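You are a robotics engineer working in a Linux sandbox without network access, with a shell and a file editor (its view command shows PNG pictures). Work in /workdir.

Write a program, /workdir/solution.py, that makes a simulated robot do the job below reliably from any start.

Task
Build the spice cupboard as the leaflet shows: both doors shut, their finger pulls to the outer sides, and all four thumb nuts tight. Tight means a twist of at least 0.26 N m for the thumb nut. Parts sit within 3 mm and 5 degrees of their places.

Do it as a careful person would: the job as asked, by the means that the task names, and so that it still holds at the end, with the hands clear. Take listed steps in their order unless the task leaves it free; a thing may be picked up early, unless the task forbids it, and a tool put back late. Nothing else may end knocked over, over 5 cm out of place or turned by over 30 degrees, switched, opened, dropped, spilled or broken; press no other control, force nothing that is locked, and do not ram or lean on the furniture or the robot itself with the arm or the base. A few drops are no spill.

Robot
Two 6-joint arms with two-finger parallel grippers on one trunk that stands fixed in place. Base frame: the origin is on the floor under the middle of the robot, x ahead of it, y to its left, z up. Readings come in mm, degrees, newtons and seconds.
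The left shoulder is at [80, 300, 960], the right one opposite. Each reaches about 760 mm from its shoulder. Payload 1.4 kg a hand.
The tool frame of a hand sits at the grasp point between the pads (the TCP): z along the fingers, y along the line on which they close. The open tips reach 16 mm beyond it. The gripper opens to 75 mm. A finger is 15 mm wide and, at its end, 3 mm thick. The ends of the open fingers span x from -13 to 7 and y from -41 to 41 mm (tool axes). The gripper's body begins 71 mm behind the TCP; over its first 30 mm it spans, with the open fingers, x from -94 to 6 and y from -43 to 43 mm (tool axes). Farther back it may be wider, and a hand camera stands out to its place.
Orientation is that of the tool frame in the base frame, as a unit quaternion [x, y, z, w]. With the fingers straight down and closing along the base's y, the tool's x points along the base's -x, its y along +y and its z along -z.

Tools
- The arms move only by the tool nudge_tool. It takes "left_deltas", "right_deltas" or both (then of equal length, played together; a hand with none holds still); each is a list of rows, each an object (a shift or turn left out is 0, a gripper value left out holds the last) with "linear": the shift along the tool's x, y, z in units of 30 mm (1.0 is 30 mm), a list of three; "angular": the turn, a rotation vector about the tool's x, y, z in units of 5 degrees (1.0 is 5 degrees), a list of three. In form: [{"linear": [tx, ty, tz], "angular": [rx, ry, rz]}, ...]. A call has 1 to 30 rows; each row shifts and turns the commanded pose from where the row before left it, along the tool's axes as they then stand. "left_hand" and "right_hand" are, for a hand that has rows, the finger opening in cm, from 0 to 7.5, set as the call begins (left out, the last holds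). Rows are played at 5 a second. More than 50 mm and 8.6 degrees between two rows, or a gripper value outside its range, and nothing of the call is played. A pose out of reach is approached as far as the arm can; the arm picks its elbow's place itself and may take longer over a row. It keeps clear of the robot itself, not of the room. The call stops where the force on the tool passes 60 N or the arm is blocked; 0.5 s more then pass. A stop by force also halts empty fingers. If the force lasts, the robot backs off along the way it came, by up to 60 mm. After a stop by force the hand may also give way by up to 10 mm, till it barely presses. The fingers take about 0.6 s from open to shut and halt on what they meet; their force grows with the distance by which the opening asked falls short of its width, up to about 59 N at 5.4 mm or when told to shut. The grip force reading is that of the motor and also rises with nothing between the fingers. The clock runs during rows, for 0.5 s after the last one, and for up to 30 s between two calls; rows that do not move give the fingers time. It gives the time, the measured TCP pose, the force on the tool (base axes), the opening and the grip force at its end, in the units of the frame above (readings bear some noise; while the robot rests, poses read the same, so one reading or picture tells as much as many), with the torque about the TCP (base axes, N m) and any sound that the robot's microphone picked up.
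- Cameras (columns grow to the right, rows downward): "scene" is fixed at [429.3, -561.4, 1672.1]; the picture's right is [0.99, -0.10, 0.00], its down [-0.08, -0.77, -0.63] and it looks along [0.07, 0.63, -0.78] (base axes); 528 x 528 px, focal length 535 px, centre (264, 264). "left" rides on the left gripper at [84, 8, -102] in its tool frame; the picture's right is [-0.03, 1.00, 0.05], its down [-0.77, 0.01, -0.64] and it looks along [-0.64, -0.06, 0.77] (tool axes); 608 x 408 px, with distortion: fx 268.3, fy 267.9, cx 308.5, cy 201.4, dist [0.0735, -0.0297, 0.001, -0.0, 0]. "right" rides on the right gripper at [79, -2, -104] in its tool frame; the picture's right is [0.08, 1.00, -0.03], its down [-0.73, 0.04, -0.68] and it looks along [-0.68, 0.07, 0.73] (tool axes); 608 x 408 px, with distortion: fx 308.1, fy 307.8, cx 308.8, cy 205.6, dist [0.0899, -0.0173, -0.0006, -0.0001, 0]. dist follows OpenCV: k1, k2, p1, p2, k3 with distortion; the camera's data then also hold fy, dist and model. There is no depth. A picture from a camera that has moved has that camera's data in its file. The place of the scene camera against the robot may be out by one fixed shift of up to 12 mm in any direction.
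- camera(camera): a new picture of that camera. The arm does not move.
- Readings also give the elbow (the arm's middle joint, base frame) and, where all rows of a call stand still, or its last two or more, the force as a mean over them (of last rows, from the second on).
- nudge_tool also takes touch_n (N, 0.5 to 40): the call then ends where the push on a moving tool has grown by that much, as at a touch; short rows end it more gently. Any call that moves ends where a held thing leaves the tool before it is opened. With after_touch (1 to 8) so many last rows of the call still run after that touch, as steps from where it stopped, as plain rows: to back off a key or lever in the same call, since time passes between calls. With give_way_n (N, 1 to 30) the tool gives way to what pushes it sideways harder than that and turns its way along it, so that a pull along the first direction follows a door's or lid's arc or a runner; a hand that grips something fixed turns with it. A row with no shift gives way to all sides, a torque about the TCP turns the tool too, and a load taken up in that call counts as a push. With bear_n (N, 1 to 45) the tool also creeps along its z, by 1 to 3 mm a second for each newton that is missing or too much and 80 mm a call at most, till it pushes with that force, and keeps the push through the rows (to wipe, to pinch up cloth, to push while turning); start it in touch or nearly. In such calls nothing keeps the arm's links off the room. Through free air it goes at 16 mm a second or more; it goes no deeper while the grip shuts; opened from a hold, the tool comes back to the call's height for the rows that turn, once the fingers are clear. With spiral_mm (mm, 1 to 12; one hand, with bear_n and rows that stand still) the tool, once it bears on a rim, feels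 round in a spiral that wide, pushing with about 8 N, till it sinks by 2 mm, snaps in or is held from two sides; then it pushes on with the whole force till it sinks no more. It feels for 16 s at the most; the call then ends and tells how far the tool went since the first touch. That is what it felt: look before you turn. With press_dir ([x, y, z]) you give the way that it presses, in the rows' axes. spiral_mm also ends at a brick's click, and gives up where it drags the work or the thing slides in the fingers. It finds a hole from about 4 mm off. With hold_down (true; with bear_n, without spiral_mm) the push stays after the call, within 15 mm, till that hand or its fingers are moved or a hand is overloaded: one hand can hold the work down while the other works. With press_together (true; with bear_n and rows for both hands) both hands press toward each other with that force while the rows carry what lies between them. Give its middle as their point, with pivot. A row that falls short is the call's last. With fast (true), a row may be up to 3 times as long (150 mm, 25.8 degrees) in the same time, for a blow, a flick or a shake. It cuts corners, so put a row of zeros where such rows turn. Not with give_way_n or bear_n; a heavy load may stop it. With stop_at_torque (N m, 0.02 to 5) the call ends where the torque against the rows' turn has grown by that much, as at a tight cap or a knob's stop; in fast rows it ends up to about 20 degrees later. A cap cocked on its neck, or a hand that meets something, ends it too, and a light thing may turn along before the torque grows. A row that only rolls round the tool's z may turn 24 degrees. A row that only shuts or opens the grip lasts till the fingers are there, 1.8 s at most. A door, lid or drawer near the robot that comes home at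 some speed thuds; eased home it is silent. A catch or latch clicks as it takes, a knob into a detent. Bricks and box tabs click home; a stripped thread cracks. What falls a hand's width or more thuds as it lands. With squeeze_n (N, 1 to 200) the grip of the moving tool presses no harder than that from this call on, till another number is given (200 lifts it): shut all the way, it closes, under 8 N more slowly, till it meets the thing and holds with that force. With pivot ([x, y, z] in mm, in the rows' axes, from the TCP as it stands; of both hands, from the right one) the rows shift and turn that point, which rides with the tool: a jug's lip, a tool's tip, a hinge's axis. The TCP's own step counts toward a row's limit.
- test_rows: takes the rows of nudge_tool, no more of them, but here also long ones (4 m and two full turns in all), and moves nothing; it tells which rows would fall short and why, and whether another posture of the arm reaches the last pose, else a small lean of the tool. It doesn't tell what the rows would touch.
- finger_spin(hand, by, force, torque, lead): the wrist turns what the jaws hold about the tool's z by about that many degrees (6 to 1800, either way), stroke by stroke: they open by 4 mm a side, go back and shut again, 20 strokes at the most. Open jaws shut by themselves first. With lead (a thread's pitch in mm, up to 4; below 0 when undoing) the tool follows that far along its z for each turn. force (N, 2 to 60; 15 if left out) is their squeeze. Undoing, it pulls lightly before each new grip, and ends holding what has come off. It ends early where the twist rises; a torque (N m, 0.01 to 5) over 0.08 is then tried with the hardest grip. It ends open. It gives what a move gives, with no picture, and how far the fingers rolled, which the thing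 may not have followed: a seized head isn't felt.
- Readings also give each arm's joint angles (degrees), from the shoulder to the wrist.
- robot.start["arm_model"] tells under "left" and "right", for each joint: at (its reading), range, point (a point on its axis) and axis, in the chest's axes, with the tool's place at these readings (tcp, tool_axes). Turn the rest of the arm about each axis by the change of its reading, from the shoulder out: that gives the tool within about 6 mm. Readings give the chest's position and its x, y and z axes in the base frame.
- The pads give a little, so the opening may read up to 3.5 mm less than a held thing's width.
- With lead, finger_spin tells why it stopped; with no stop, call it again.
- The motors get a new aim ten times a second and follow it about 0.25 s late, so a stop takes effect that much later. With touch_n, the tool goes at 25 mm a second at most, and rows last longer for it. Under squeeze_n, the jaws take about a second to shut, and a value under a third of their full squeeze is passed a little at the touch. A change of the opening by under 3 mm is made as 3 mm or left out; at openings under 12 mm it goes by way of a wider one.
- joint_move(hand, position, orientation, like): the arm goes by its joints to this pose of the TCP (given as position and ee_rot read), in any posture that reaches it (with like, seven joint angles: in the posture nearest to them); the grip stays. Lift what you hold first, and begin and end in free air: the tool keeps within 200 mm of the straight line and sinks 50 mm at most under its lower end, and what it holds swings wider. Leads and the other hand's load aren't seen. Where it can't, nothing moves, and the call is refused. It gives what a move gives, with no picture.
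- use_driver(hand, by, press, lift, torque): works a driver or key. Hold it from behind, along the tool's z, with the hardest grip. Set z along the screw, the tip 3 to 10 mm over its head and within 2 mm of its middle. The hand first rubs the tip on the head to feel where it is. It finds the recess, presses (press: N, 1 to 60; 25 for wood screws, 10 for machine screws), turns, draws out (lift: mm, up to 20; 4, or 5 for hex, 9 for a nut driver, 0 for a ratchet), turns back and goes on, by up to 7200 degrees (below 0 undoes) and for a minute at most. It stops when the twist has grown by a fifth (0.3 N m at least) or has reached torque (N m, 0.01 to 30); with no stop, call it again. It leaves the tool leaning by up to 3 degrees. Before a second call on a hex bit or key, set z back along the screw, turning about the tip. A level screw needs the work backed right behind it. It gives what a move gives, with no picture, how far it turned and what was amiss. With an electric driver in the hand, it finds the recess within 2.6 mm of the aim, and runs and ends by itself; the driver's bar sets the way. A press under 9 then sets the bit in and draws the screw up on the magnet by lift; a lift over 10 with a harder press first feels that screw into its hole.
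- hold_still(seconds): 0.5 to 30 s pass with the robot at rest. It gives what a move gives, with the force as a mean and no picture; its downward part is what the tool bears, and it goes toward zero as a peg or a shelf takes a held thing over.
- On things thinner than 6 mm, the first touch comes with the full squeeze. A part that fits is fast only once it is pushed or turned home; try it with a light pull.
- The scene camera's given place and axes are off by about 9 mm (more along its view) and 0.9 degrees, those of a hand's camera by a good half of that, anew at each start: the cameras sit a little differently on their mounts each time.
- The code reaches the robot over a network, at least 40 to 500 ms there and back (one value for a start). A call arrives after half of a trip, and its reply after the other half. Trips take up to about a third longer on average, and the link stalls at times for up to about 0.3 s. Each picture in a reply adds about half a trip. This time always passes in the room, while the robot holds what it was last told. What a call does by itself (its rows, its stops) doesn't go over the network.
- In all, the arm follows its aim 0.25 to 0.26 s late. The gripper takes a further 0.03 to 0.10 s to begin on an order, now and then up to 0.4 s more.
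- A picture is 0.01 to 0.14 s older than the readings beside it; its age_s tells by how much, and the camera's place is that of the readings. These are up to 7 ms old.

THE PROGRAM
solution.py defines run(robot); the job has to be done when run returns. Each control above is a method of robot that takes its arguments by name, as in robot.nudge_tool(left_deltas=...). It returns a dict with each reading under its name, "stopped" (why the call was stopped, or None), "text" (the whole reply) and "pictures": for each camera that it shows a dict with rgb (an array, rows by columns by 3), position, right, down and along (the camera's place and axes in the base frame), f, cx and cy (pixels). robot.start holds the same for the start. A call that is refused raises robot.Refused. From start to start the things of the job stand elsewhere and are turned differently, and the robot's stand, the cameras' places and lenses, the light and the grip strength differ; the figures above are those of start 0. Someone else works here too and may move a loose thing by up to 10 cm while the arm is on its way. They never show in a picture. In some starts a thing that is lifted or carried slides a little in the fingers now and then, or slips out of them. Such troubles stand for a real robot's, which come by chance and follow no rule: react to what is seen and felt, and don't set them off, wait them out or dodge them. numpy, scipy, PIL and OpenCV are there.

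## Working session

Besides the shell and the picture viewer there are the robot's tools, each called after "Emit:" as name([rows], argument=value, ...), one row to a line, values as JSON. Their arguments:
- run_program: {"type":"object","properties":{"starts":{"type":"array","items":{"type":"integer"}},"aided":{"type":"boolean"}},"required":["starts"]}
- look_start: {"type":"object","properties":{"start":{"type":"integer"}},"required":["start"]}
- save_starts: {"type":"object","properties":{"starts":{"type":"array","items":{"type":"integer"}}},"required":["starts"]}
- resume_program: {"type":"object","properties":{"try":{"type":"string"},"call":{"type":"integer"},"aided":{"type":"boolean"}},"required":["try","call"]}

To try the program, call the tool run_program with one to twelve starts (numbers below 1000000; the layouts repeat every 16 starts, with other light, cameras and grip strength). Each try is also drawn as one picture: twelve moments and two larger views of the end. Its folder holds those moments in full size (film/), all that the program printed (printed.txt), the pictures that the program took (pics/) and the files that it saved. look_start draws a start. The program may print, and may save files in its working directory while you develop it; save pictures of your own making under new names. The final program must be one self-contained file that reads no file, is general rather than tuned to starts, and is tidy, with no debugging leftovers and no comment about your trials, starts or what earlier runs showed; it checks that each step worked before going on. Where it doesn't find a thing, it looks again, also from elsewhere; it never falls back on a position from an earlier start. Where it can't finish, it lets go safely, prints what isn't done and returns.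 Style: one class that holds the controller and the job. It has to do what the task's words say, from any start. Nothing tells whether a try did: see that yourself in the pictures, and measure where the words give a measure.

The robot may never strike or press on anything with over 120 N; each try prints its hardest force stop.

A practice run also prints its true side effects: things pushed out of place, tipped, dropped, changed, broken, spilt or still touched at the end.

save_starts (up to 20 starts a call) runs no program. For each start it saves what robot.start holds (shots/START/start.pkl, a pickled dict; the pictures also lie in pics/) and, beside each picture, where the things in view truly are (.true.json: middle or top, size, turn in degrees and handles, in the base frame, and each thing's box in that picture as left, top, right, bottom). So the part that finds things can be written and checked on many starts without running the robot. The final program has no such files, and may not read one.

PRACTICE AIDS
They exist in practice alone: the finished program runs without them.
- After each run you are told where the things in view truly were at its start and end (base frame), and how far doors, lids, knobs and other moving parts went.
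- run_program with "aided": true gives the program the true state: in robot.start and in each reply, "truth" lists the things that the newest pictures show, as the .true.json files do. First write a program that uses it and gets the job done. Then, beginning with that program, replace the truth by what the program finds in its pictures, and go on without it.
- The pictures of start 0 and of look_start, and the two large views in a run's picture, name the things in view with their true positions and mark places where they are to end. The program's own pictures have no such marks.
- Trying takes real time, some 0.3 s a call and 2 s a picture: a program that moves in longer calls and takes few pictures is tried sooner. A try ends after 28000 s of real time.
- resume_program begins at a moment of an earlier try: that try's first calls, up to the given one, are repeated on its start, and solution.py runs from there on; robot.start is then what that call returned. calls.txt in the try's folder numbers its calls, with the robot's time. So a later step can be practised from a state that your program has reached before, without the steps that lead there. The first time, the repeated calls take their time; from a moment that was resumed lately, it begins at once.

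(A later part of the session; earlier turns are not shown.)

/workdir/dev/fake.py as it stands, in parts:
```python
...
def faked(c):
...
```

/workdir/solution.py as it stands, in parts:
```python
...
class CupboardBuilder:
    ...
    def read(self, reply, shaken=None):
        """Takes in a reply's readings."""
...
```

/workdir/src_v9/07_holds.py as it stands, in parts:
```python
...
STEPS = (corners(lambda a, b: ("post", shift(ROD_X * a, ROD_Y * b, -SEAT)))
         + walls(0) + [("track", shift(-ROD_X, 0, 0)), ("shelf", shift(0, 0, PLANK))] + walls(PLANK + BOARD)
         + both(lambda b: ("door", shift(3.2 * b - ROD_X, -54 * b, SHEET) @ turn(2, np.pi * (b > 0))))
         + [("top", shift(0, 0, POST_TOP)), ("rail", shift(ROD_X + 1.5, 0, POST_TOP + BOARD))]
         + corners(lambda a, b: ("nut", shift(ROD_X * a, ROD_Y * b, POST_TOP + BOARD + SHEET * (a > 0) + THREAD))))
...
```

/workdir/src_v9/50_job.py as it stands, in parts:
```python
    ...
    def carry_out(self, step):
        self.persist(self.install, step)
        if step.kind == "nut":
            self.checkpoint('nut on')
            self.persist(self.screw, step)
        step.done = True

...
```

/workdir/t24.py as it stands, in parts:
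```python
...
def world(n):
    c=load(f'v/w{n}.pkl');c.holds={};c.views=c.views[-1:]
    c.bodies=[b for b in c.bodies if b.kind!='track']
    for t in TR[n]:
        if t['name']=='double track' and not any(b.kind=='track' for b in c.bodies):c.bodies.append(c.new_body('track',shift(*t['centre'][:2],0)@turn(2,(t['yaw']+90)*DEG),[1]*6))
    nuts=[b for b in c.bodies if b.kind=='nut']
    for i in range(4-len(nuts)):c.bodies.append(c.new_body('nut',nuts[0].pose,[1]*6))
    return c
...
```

```bash
cd /workdir && cat src/50_job.py
```

```text
    # ------------------------------------------------------------ handling

    def make_way(self, hand, tools):
        """Announces where a hand will go, and has the other arm leave if it is too near."""
        for arm in self.arms.values():
            arm.ahead = []
        ahead = np.array([self.within_reach(hand, tool) for tool in tools])
        if self.clearance(hand, ahead, 40, self.other_arm(hand), self.arms[hand].load, 40.0).min() < 35:
            self.park(OTHER[hand])
        self.arms[hand].ahead = list(ahead)

    def lowest(self, part):
        return min(tips[:, 2].min() for _, tips in self.blocks(part))

    def take(self, hand, part, k, lean=0.0):
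        """Shuts the fingers on a part that rests somewhere or that the other hand holds."""
        arm, g = self.arms[hand], self.grasps(part)
        _, opening, bite = self.leaning(part, k, lean)

        def tool(back):
            return self.leaning(part, k, lean)[0] @ shift(0, 0, -back)

        self.travel(hand, self.within_reach(hand, tool(70)), opening)
        if self.look(hand, part) is False:
            self.miss(part, "is not seen where it should be")
        for back in (32, 0):
            self.settle(hand, shift(0, 0, 5 * abs(lean)) @ tool(back), within=1.5, tries=3)
            seen = self.look(hand, part)
            if seen is False or seen and back and self.state(part) == "loose" and part.quality < 0.55:
                self.let_go(hand, part, opening)
                self.miss(part, "has moved away")
        self.settle(hand, tool(0), within=1.0, tries=3)
        off = six_of(inverse(self.where(hand)) @ tool(0)) * (1, 0, 1, 0, 1, 0)
        if abs(lean) > 10 * DEG:
            self.glide(hand, [shift(0, 0, -12 * abs(lean)) @ tool(0)], shake=True)
        self.grip(hand, 0, rest=3, squeeze_n=200)
        self.say('gripped', arm.opening, g.width[k], off)
        if not max(0.7, g.width[k] - 4) < arm.opening < g.width[k] + 3 + 12 * abs(lean):
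            self.let_go(hand, part, max(opening, arm.opening + 10))
            self.miss(part, "did not come between the fingers")
        arm.load, arm.firm, self.arms[OTHER[hand]].load = part, g.fits[k], None
        self.attach(part, hand, shift(0, 0, 0.7 * (g.depth[k] - bite)) @ motion(off) @ inverse(g.tools[k]), np.zeros(6))
        self.doubt(part, np.array((1, 0.3, 1, 0.7, 1.5, 0.7)) * (1 + 4 * abs(lean)))

    def miss(self, part, what):
        """Gives up a step, and marks a loose part to be looked for."""
        if not part.placed and not self.in_hand(part):
            self.strays.append(part)
        raise RuntimeError(f"the {part.kind} {what}")

    def let_go(self, hand, part, opening):
        """Opens the fingers and draws them off a part by the clearest straight way. Wide open, they may tip first."""
        self.arms[hand].load = None
        self.grip(hand, opening, rest=2)
        T, steps, around, ways = self.where(hand), np.linspace(6, 60, 10), self.obstacles(part) + self.other_arm(hand), []
        wanted = self.clearance(hand, self.joints(hand)[None], opening, around, most=2.0) - 0.5
        for tip, slant in itertools.product(spread(18 * (opening > 60), 6) * DEG, spread(80, 10) * DEG):
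            finger = shift(0, np.sign(tip) * opening / 2, 5)
            tipped = T @ finger @ turn(0, np.linspace(0, -tip, 5)[1:]) @ inverse(finger)
            q, room = self.reach(hand, np.r_[tipped, tipped[-1] @ shift(steps * np.sin(slant), 0, -steps * np.cos(slant))])
            gap, own = (self.clearance(hand, q, opening, blocks) for blocks in (around, self.blocks(part)))
            merit = np.cumsum((gap - wanted).clip(None, 0) + own.clip(None, 0) * (opening < 60) + room.clip(None, 0) / DEG)
            merit += 0.2 * np.minimum(gap, own) + 10 * own.clip(2, 8) + 0.2 * np.arange(len(q))
            last = 6 + merit[6:].argmax()
            ways.append((merit[last] - abs(slant) - 10 * abs(tip) - 7 * bool(tip), q[0 if tip else 4:last + 1]))
            self.note_way(ways[-1][0], tip, slant, gap[:last + 1], room[:last + 1])
        self.drive(hand, max(ways, key=lambda way: way[0])[1])
        self.arms[hand].ahead = []

    def lift(self, hand, rise):
        self.glide(hand, [shift(0, 0, rise) @ self.where(hand)], stride=8)

    def grab(self, plan):
        self.say('PLAN', plan.part.kind, plan.hand, plan.cost, plan.k, plan.lean / DEG)
        if plan.cost == np.inf:
            self.miss(plan.part, "is out of reach")
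        self.make_way(plan.hand, self.leaning(plan.part, plan.k, plan.lean)[0] @ shift(0, 0, (-70, 0)))
        if not plan.part.placed:
            self.doubt(plan.part, (2, 2, 0.5, 0.3, 0.3, 1))
        self.take(plan.hand, plan.part, plan.k, plan.lean)

    def pick_up(self, plan):
        rested = self.lowest(plan.part)
        self.grab(plan)
        self.lift(plan.hand, 34 + max(0, rested - self.lowest(plan.part)))

    def hand_over(self, giver, costs):
        """Passes a load into the other hand, by the cheapest grasp for which the arms can meet."""
        part, opening = self.arms[giver].load, self.arms[giver].opening + 10
        for k in sorted(np.flatnonzero(costs < np.inf), key=costs.item)[:20]:
            q = self.meeting(giver, k)
            if q is not None:
                self.make_way(giver, [forward(giver, q)])
                self.travel(giver, q)
                self.arms[giver].ahead, planned = [], self.held(giver)
                self.size_up(OTHER[giver], part, self.grasps(part).foot[[k], :3, 3], 1.5)
                self.say('PASS', k, costs[k], self.slid(giver, planned))
                if self.slid(giver, planned) < 6:
                    self.take(OTHER[giver], part, k)
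                    self.let_go(giver, part, opening)
                return
        raise RuntimeError(f"the {part.kind} cannot be passed to the other hand")

    def slid(self, hand, held):
        """How far the load has been seen to move in the fingers since it was held so."""
        points = FITS[self.arms[hand].load.kind].points
        return np.linalg.norm(carry(held @ inverse(self.held(hand)), points) - points, axis=1).max()

    def on_bench(self, part, poses):
        """In which of these poses a part lies among the other things, where there is sure to be bench."""
        tips = box_corners(part.shape.bounds * self.scale)
        inner = carry(poses, (tips + tips.mean(0)) / 2)[..., :2]
        return (inner @ self.bench_edges[:, :2].T + self.bench_edges[:, 2]).max((1, 2)) < 0

    def resting_places(self, hand, part, held, opening, onto=None, keep_free=()):
        """Tool poses that lay a part on a free spot of the bench or of a loose board; the roomiest first."""
        spots = box((-18, 30), 70, np.pi) if onto else box((220, 720), 650, np.pi)
        x, y, yaw = self.rng.uniform(*spots, (4000 if onto else 30000, 3)).T
        rests = turn(1, self.rng.choice((-0.5, 0.5), len(x)) * np.pi * (part.kind in RACK_PLAY))
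        low = carry(rests, box_corners(part.shape.bounds * self.scale))[..., 2].min(1)
        poses = self.where(onto or "bench") @ shift(x, y, BOARD * self.scale * bool(onto) + 3 - low) @ turn(2, yaw) @ rests
        poses, around = poses[self.on_bench(part, poses)], self.obstacles(part, onto)[1:] + list(keep_free)
        poses = poses[self.reach(hand, poses @ held)[1] > 3 * DEG]
        poses = poses[self.gap(self.body_beads(part), poses, self.obstacles(part)) > 1]
        q = backward(hand, poses @ held)
        gap = np.minimum(self.gap(self.body_beads(part), poses, around), self.clearance(hand, q, opening + 14, around))
        gap[self.clearance(hand, q, opening + 14, self.obstacles(part)) < 2] = 0
        self.say('SET DOWN', hand, len(gap), (gap > 4).sum(), gap.max(initial=0))
        return poses[sorted(np.flatnonzero(gap > 4), key=lambda k: effort(q[k], UPRIGHT) / 100 - gap[k])] @ held

    def set_down(self, hand, onto=None, keep_free=()):
        arm = self.arms[hand]
        for tool in self.resting_places(hand, arm.load, self.held(hand), arm.opening, onto, keep_free)[:5]:
            self.make_way(hand, [tool])
            if self.travel(hand, self.within_reach(hand, shift(0, 0, 32) @ tool), insist=False):
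                for height in (5, -3):
                    self.settle(hand, shift(0, 0, height) @ tool, within=1.5, tries=2)
                self.leave_on(arm.load, onto or "bench")
                return self.let_go(hand, arm.load, arm.opening + 10)
        raise RuntimeError(f"there is no room to lay the {arm.load.kind} down")

    def lane(self, part, ignored=()):
        """Shifts that slide a far part toward the nearer shoulder, as far as there is room."""
        spot, T, balls = self.middle(part), self.where(part), self.body_beads(part)
        out, lanes = (spot - shoulder(nearer_hand(spot)))[:2], []
        for angle in np.arctan2(*out[::-1]) + spread(30, 10) * DEG:
            pulls = np.outer(np.arange(0, 300, 10), (-np.cos(angle), -np.sin(angle)))
            far, lane = np.linalg.norm(out + pulls, axis=1), shift(*pulls.T, 0)
            gap = self.gap(balls, lane @ T, self.obstacles(part, *ignored)[1:])
            count = max(1, np.cumprod((far > HANDY) & (gap >= min(10, gap[0])) & self.on_bench(part, lane @ T)).sum())
            lanes.append((far[count - 1] + 4 * count, lane[:count]))
        return min(lanes, key=lambda option: option[0])[1]

    def drag(self, part, lane):
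        """Slides a part along the lane with the shut fingertips pressed on it or, if it is narrow, hooked behind it."""
        T, hand, leans = self.where(part), nearer_hand(self.middle(part)), np.arange(30, 70, 6) * DEG
        top = T @ shift(0, 0, part.shape.bulk[0, 1, 2] * self.scale + 3) @ turn(2, np.pi * (T[:3, 0] @ lane[-1, :3, 3] > 0))
        top, ways = top @ shift(14 * (part.kind == "track"), 0, 0), []
        for askew, roll in itertools.product(spread(45, 15) * DEG, (np.pi / 2, -np.pi / 2)):
            tools = lane[:, None] @ top @ turn(2, askew) @ turn(1, -leans) @ turn(2, roll) @ FINGERS_DOWN @ shift(0, 0, -16)
            tried = shift(0, 0, (0, 35)) @ tools.reshape(-1, 1, 4, 4)
            cost = self.strain(hand, tried, np.zeros(len(tried)), self.obstacles(part)).reshape(len(lane), -1) + leans ** 2 + askew ** 2
            count = np.cumprod(cost.min(1) < np.inf).sum()
            ways.append((cost.min(1)[:count].sum() - 9 * count, tools[np.arange(count), cost.argmin(1)[:count]]))
        tools = min(ways, key=lambda way: way[0])[1]
        self.say('DRAG', lane[-1, :3, 3], np.arccos(-tools[:, 2, 2]) / DEG)
        if len(tools) > 1:
            self.make_way(hand, tools)
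            self.travel(hand, self.within_reach(hand, shift(0, 0, 35) @ tools[0]), 0)
            if self.look(hand, part) is not False:
                tools = self.where(part) @ inverse(T) @ tools
                self.settle(hand, shift(0, 0, 5) @ tools[0], within=2.0, tries=3)
                self.glide(hand, shift(0, 0, -12) @ np.r_[tools, lane[1] @ tools[-1:]], stride=7, tremble=0.4)
                self.lift(hand, 50)
                part.pose = lane[len(tools) - 1] @ part.pose
        self.refind(part)

    def lay_away(self, part, onto, keep_free):
        """Moves a loose part out of the way, with the hand that has more room for it. Tells whether it could."""
        g, options = self.grasps(part), [(0, None)]
        for hand in SIDE:
            plan = self.best_pick([part], {hand: g.cost, OTHER[hand]: g.cost + np.inf})
            if plan.sure:
                options.append((len(self.resting_places(hand, part, g.tools[plan.k], g.width[plan.k], onto, keep_free)), plan))
        plan = max(options, key=lambda option: option[0])[1]
        if plan:
            self.pick_up(plan)
            self.set_down(plan.hand, onto, keep_free)
        return bool(plan)

    def make_room(self, part, onward):
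        """Drags a far part nearer, or first lays away what is in the way. Tells whether there was anything to do."""
        others = [body for body in self.bodies if self.state(body) == "loose" and body is not part]
        lane, pose = self.lane(part), part.pose
        part.pose = lane[-1] @ pose
        enough, part.pose = self.best_pick([part], onward).sure, pose
        needed = [block(box(45, 25, 5) + part.shape.bounds * self.scale, T) for T in self.lane(part, others) @ self.where(part)]
        for other in sorted(others, key=lambda body: body.parent is not part) * (not enough):
            board = next((body for body in others if body.kind == "shelf" and other.kind != "shelf"), None)
            if self.gap(self.body_beads(other), self.where(other)[None], needed)[0] < 0 and self.lay_away(other, board, needed):
                return True
        if len(lane) > 1:
            self.drag(part, lane)
        return len(lane) > 1

    def fetch(self, kind, place):
        """Has a part of this kind in a hand. Gives what each grasp of it costs from there to its place."""
        for hand, arm in self.arms.items():
            if arm.load and arm.load.kind != kind:
                self.set_down(hand)
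        onward = self.prospects(self.spares(kind)[0], place)
        if not any(arm.load for arm in self.arms.values()):
            for left in range(4, -1, -1):
                plan = self.best_pick(self.spares(kind), onward)
                if plan.sure or plan.part.parent != "bench" or not (left and self.make_room(plan.part, onward)):
                    break
            for slack in (2, 4, 7):
                if plan.cost == np.inf:
                    plan = self.best_pick(self.spares(kind), onward, slack)
            self.pick_up(plan)
        return onward

    # ------------------------------------------------------------ fitting

    def station(self, way, height):
        """Where a part is to be at this height over its place. A door goes in ajar."""
        return self.raised(way.part, way.place, height, way.lean) @ shift(0, -DOOR_AJAR * (way.part.kind == "door"), 0)

    def offsets(self, part, pose):
        """How far the engaging points of a part are from where this pose has them, along the base's axes."""
        points = FITS[part.kind].points * self.scale
        return (carry(self.where(part), points) - carry(pose, points)) @ self.where(self.base)[:3, :3]

    def height(self, way):
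        return self.offsets(way.part, self.station(way, 0))[:, 2].max()

    def astray(self, way):
        """How far the load is beside the line that it is to go down; a door may be anywhere along its groove."""
        return np.abs(self.offsets(way.part, self.station(way, 0))[:, :2 - (way.part.kind == "door")]).max()

    def entry_height(self, way):
        """How far over its place a part engages."""
        return (FITS[way.part.kind].entry - way.place[2, 3]) * self.scale

    def clear_height(self, way):
        """How far over its place a part is free to move sideways."""
        return ((FITS["door"].entry if way.part.kind == "door" else ROD_TOP) - way.place[2, 3]) * self.scale

    def enter(self, hand, way):
        """Brings the load over its place and tries it in a few times. Tells whether it has engaged."""
        part, other, door, clear = way.part, OTHER[hand], way.part.kind == "door", self.clear_height(way)
        entry, points = self.entry_height(way), FITS[part.kind].points * self.scale

        def tool(height):
            return self.station(way, height) @ self.held(hand)

        above = shift(*-45 * self.where(self.base)[:3, 0]) @ tool(clear + 14) if door else tool(clear + 26)
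        self.make_way(hand, [above, tool(entry), tool((entry + way.end) / 2), tool(way.end), tool(way.end) @ shift(0, 0, -60)])
        self.travel(hand, self.within_reach(hand, above))
        planned = self.held(hand)
        self.look(hand)
        if self.size_up(other, part, points, 0.8) is False or self.slid(hand, planned) > 6:
            self.say('NOTE slid %.0f' % self.slid(hand, planned))
            return False
        planned = self.held(hand)
        self.settle(hand, self.station(way, clear + 7), part, points, within=2.0, tries=3)
        for attempt in range(6):
            aside = shift(0.5 * ((attempt + 1) // 2) * (-1) ** attempt, self.rng.normal(0, 0.2 * attempt), 0)
            hover = self.station(way, entry + 3.5) @ aside
            self.settle(hand, hover, part, points, within=1.5, tries=1)
            self.look(hand)
            seen = self.look(other, part) if attempt % 2 else self.size_up(other, part, points, 0.5)
            if seen is False or self.slid(hand, planned) > 4:
                self.say('NOTE hover', seen, '%.0f' % self.slid(hand, planned))
                break
            self.settle(hand, self.station(way, entry + 3.5) @ aside, part, points, within=0.9, tries=4)
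            self.report(hand, part, way.place, 'hover')
            self.glide(hand, [self.station(way, entry - 9) @ aside @ self.held(hand)], stride=2.5, tremble=0.5, shake=True)
            seen = self.height(way) < entry - 2.5 and self.look(other, part) is not False
            self.report(hand, part, way.place, 'ENTRY %d %.1f' % (attempt, entry - self.height(way)))
            if seen and self.height(way) < entry - 4 and self.astray(way) < 3:
                return True
            self.lift(hand, entry + 6 - self.height(way))
        return False

    def back_out(self, hand, way):
        """Lifts a load clear that has not gone in, and doubts what it was guided by."""
        self.lift(hand, max(1, self.clear_height(way) + 26 - self.offsets(way.part, self.station(way, 0))[:, 2].min()))
        self.suspect_slip(way.part, (3, 0.5, 3, 0.5, 2, 0.5))
        self.doubt(self.base, (1.5, 1.5, 0.7, 0.1, 0.1, 0.4))

    def feel(self, hand, goal, radius):
        """Presses the load toward a pose while it circles and turns a little, so that it finds its way."""
        lever = max(35.0, np.abs(FITS[self.arms[hand].load.kind].points).max())
        t, phase = np.linspace(0, 1, 46), self.rng.uniform(0, 2 * np.pi, 2)
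        r = radius * np.minimum(t / 0.7, 1) * np.minimum((1 - t) / 0.1, 1)
        poses = goal @ shift(r * np.cos(20 * t + phase[0]), r * np.sin(20 * t + phase[0]), 0)
        poses = poses @ turn(2, r / lever * np.sin(31 * t + phase[1]))
        self.drive(hand, backward(hand, poses @ self.held(hand)), tremble=0.7, shake=True)

    def shut(self, hand, way):
        """Slides the held door into its post, leaning it toward the middle of the slot."""
        home = self.raised(way.part, way.place, 0)
        for share in (0.6, 1.2, 0.2, 1.8):
            inward = shift(*self.where(self.base)[:3, 0] * -share * (way.place[0, 3] + ROD_X))
            self.glide(hand, inward @ home @ shift(0, (-DOOR_AJAR, 6), -1) @ self.held(hand), stride=2, tremble=0.6, shake=True)
            self.look(OTHER[hand], way.part)
            self.say('NOTE shut', '%.1f' % self.offsets(way.part, home)[0, 1])
            if (inverse(home) @ self.where(way.part))[1, 3] > -2:
                return

    def lower(self, hand, way):
        """Takes an engaged load down to its place and lets go, unless it strays, jams or meets no seat."""
        part, home = way.part, way.end == 0
        self.glide(hand, [self.station(way, way.end - 4 * home) @ self.held(hand)], stride=7, tremble=0.5, shake=True)
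        self.say('ASTRAY', self.astray(way))
        if self.astray(way) > 7 and not part.placed:
            return False
        for radius in (2.0, 3.0, 4.0):
            self.say('HEIGHT', self.height(way), way.end)
            if self.height(way) < way.end + (1.3 if home and part.kind == "post" else 4.5):
                break
            self.say('NOTE feel %.0f' % (self.height(way) - way.end))
            self.feel(hand, self.station(way, way.end - 3 * radius * home), radius)
        if not (part.placed or -3.3 < self.height(way) < max(way.end + 5, self.entry_height(way) - 9)):
            self.say('NOTE stuck %.0f' % self.height(way))
            return False
        if part.kind == "door":
            self.shut(hand, way)
        self.report(hand, part, way.place, 'down')
        self.glide(hand, [self.where(hand)])
        self.leave_on(part, self.base)
        self.let_go(hand, part, self.arms[hand].opening + 8)
        self.seat(part, way.place)
        return True

    def seat(self, part, place):
        """Expects a part at its place."""
        part.placed = True
        spreads = (0.5, 2.5, 1, 0.3, 2, 0.5) if part.kind == "door" else (0.5, 0.5, 1.5, 0.5, 0.7, 1)
        self.attach(part, self.base, self.sized(place), spreads)

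    def mount(self, kind, place):
        """Gets one part of this kind to its place, and gives that part."""
        onward = self.fetch(kind, place)
        for rounds in range(9):
            hand, arm = next(item for item in self.arms.items() if item[1].load)
            part, way = arm.load, self.best_fit(hand, place)
            costs = np.where(self.passable(part, hand, [self.held(hand)], [arm.opening])[0], onward[OTHER[hand]], np.inf)
            self.say('WAY', hand, way.cost, way.lean / DEG, way.end, costs.min())
            if way.cost < np.inf and way.cost + 20 * (not arm.firm) < costs.min() + PASS_COST + rounds / 2:
                self.redraw(part, way.twin)
                if self.enter(hand, way) and self.lower(hand, way):
                    return part
                self.back_out(hand, way)
            else:
                self.hand_over(hand, costs)
        raise RuntimeError(f"the {kind} does not go in")

    def misfit(self, part, place):
        """How far a fitted part is seen to be from its place, as a share of what is allowed."""
        points, views = (FITS[part.kind].points + UP * part.shape.bounds[1] * 0.7) * self.scale, []
        for moving in (False, True, True):
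            for hand in SIDE:
                self.seat(part, place)
                self.watch(hand, part, points) if moving else self.look(hand, part)
                views += self.fixed(self.views[-1:])
            self.seat(part, place)
            seen = self.follow(views, part)
            off = np.abs(self.offsets(part, self.raised(part, place, 0)).mean(0) / SEAT_LIMITS).max() if seen else np.inf
            self.report('left', part, place, 'SEAT %s %.2f' % (seen, self.unsure(part, points)))
            sure = self.P[part.index[2], part.index[2]] < 0.6 ** 2 and self.unsure(part, points) < 0.7
            if off < 1 and sure and self.match(views, [part]).quality > 0.72:
                break
        return off

    def check_seat(self, part, place):
        """Sees that a part sits right; if it does not, takes it again and works it home."""
        for left in (2, 1, 0):
            off = self.misfit(part, place)
            self.say('MISFIT', part.kind, off)
            if off == np.inf:
                part.placed = False
                self.miss(part, "has not stayed at its place")
            if off < (1.0 if left and part.kind != "nut" else 1.6):
                return
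            if left:
                plan = self.best_pick([part])
                self.grab(plan)
                self.lower(plan.hand, Record(part=part, place=place, lean=0.0, end=0.0))
        raise RuntimeError(f"the {part.kind} does not sit right")

    # ------------------------------------------------------------ screwing

    def stroke(self, nut, seat):
        """The hand and the tool poses for the longest clockwise stroke about a nut's seat, with the elbow well bent."""
        g, options, obstacles = self.grasps(nut), [], self.obstacles(nut)
        around = shift(*seat) @ turn(2, -np.arange(0, 720, 7.5) * DEG)
        for hand, k in itertools.product(SIDE, np.flatnonzero(g.fits[:len(HOLDS["nut"])])):
            tools = around @ g.tools[k]
            free = self.strain(hand, tools[:, None], np.full(len(tools), g.width[k] + 10), obstacles, -0.7) < np.inf
            for bent, worth in ((50, 1.0), (40, 0.6), (0, 0.3)):
                steady = free & (backward(hand, tools)[:, 2] > bent * DEG)
                for first, end in np.flatnonzero(np.diff(np.r_[0, steady, 0])).reshape(-1, 2):
                    spare = max(0, end - first - 25) // 2
                    options.append((worth * min(end - first - 2, 23) / (1 + g.cost[k]), hand, tools[first + spare:end - spare]))
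        best = max(options, key=lambda option: option[0], default=(0,))
        if best[0] <= 0:
            raise RuntimeError("there is no room to turn a nut")
        return best[1:]

    def twist(self, hand, seat):
        """The torque on a hand about the upright through a seat."""
        lever = (self.where(hand)[:3, 3] - seat) / 1000
        return (self.reply[hand + "_ft_torque"] + np.cross(lever, self.reply[hand + "_ft_force"]))[2]

    def tighten(self, hand, seat, sweep):
        """Turns a nut on in small steps with the hardest grip. Gives the greatest twist that it took."""
        self.grip(hand, 0, rest=2, squeeze_n=200)
        start, most = self.where(hand), 0.0
        for angle in np.arange(2.5, min(sweep, 50), 2.5):
            self.glide(hand, [shift(*seat) @ turn(2, -angle * DEG) @ shift(*-seat) @ start])
            most = max(most, self.twist(hand, seat))
            self.say('TWIST', angle, heading(self.where(hand) @ inverse(start)) / DEG, self.reply[hand + "_ft_torque"], self.reply[hand + "_ft_force"], self.twist(hand, seat))
            if most > TIGHT or angle > 17 and most < 0.22:
                break
        self.glide(hand, [self.where(hand)])
        return most

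    def screw(self, step):
        """Runs a nut down stroke by stroke with a light grip, and tightens it."""
        nut, seated = step.part, shift(0, 0, -THREAD) @ step.place
        seat = self.raised(nut, seated, 0)[:3, 3]
        self.seat(nut, shift(0, 0, max(0, THREAD - step.turns)) @ seated)
        hand, tools = self.stroke(nut, seat + 1.5 * UP)
        width, sweep = self.grasps(nut).width[0], 7.5 * (len(tools) - 1)
        self.say('SCREW', hand, sweep, np.arccos(-tools[0][2, 2]) / DEG)
        self.make_way(hand, np.r_[tools[::3], tools[-1:], tools[:1] @ shift(0, 0, -50)])
        self.travel(hand, self.within_reach(hand, tools[0] @ shift(0, 0, -45)), width + 10)
        for back in (32, 19):
            self.look(hand, nut)
            self.settle(hand, shift(0, 0, 3) @ tools[0] @ shift(0, 0, -back), within=1.5, tries=3)
        limit, twists_met = max(THREAD + 5, step.turns + 2), []
        while step.turns < limit and self.settle(hand, tools[0], within=2.4, tries=3) < 3.5:
            self.grip(hand, 0, squeeze_n=12)
            if self.arms[hand].opening < width - 6:
                break
            free = self.drive(hand, backward(hand, shift(0, 0, -2) @ tools)) and self.twist(hand, seat) < 0.15
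            step.turns += sweep / 360
            self.say('STROKE', self.arms[hand].opening, self.reply[hand + "_ft_torque"], self.reply[hand + "_ft_force"], six_of(inverse(tools[-1]) @ self.where(hand)) / [1, 1, 1, DEG, DEG, DEG])
            self.grip(hand, width + 10)
            self.drive(hand, backward(hand, np.r_[shift(0, 0, 7) @ tools[::-1], tools[:1]]))
            if step.turns > THREAD + (0.8 if free else -0.8) and self.settle(hand, tools[0], within=1.2, tries=3) < 3.5:
                twists_met.append(self.tighten(hand, seat, sweep))
                self.say('NOTE tight %.1f %.2f' % (step.turns, twists_met[-1]))
                if max(twists_met) > (TIGHT if len(twists_met) < 3 else TIGHT_ENOUGH):
                    self.seat(nut, seated)
                    return self.let_go(hand, nut, width + 10)
                self.grip(hand, width + 10)
                self.glide(hand, shift(0, 0, 5) @ tools[:1])
        self.let_go(hand, nut, width + 10)
        raise RuntimeError("a nut does not get tight")

    # ------------------------------------------------------------ the job

    def spares(self, kind):
        """The parts of a kind that are to be used next, a fallen one first; looks for one if none is known."""
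        parts = [body for body in self.bodies if body.kind == kind and not body.placed]
        return [part for part in parts if self.state(part) != "racked"] or parts or [self.search_for(kind)]

    def persist(self, action, step):
        """Tries something again where it goes wrong, after looking for what has gone astray."""
        for left in range(7, -1, -1):
            try:
                while self.strays:
                    self.refind(self.strays.pop())
                return action(step)
            except self.troubles as trouble:
                self.say('TROUBLE', trouble)
                if not left:
                    raise

    def install(self, step):
        if not (step.part and step.part.placed):
            step.part = self.mount(step.kind, step.place)
        self.check_seat(step.part, step.place)

    def carry_out(self, step):
        self.persist(self.install, step)
        if step.kind == "nut":
            self.checkpoint('nut on')
            self.persist(self.screw, step)
        step.done = True

    def withdraw(self):
        """Lays down what is still held, and takes the hands away from the work."""
        for hand in sorted(SIDE, key=lambda hand: bool(self.arms[hand].load)):
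            try:
                if self.arms[hand].load:
                    self.set_down(hand)
                self.park(hand)
            except self.troubles as trouble:
                print(f"The {hand} hand stays where it is: {trouble}.")

    def build(self):
        try:
            self.survey()
            for step in self.steps:
                self.carry_out(step)
            for step in self.steps:
                if step.kind == "door" and self.misfit(step.part, step.place) > 1.3:
                    step.done = False
        except self.troubles as trouble:
            print(f"Stopped: {trouble}.")
        self.withdraw()
        left = [step.kind for step in self.steps if not step.done]
        print("Not done: " + ", ".join(left) + "." if left else "The cupboard is built.")


def run(robot):
    CupboardBuilder(robot).build()
```

```bash
cd /workdir && cat t37.py && cat dev/fake.py | head -80 && ls -t | head
```

```text
import sys;sys.path.insert(0,'dev')
from fake import *
from t24 import world
for n in map(int,sys.argv[1:]):
    c=faked(world(n));c.strays=[];c.target=.5;t=time.process_time();log=[];c.say=lambda *a:log.append(a)
    for a in c.arms.values():a.firm=False
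    try:
        for i,(kind,place) in enumerate(STEPS):c.carry_out(Record(kind=kind,place=place,part=None,turns=0.))
    except RuntimeError as e:print('FAIL',i,kind,e)
    print(n,'cpu %.0f sim %.0f calls %d looks %d'%(time.process_time()-t,c.reply['time_s'],c.robot.n,c.looks),[str(a[1]) for a in log if a[0]=='TROUBLE'],sum(a[0]=='PASS' for a in log),[(a[1][0],a[2],round(a[3])) for a in log if a[0]=='SCREW'],flush=True)
"""kinematic stand-in for the robot, to catch slips in the code before a run"""
from hooks import *
class Fake:
    Refused=KeyError;start=None
    def __init__(s,c):
        s.c=c;s.t=0;s.T={h:forward(h,a.q) for h,a in c.arms.items()};s.g={h:a.opening for h,a in c.arms.items()};s.w=10;s.tq=0
        for h,a in c.arms.items():a.command=s.T[h]
    def nudge_tool(s,**k):
        r={'text':'','stopped':None};s.tq=(s.tq+.1)%1
        for h,sd in SIDE.items():
            for row in k.get(h+'_deltas',[]):
                assert np.linalg.norm(row['linear'])*30<50 and np.linalg.norm(row['angular'])*5<8.6,row
                s.T[h]=s.T[h]@motion(np.r_[np.array(row['linear'])*30,np.array(row['angular'])*5*DEG]);s.t+=.2
            if h+'_hand' in k:s.g[h]=k[h+'_hand']*10 or s.w
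            q=backward(h,s.T[h])/DEG
            r.update({h+'_joint angles':[-sd*q[0],q[1],0,q[2],q[3],90+sd*q[4],sd*q[5]],h+'_position':s.T[h][:3,3].copy(),h+'_ee_rot':Rotation.from_matrix(s.T[h][:3,:3]).as_quat(),h+'_opening':s.g[h],h+'_ft_force':[0,0,0],h+'_ft_torque':[0,0,s.tq]})
        s.t+=.7;r['time_s']=s.t;return r
def faked(c):
    f=Fake(c);c.robot=Link(f);c.dump=lambda *a:0;c.looks=0
    def look(cam,p=None):c.looks+=1;setattr(p or Record(),'quality',1);return True
    c.look=look;c.follow=lambda *a:True;c.unsure=lambda *a:.1;take=c.take
    def t(hand,part,k,*a):f.w=c.grasps(part).width[k]-.7;return take(hand,part,k,*a)
    c.take=t
    for v in c.views:v.place=np.eye(4)
    return c
src_v9
solution.py
dev
t74.py
e4.py
e3.py
e2.py
t73.py
e1.py
src_v8
```

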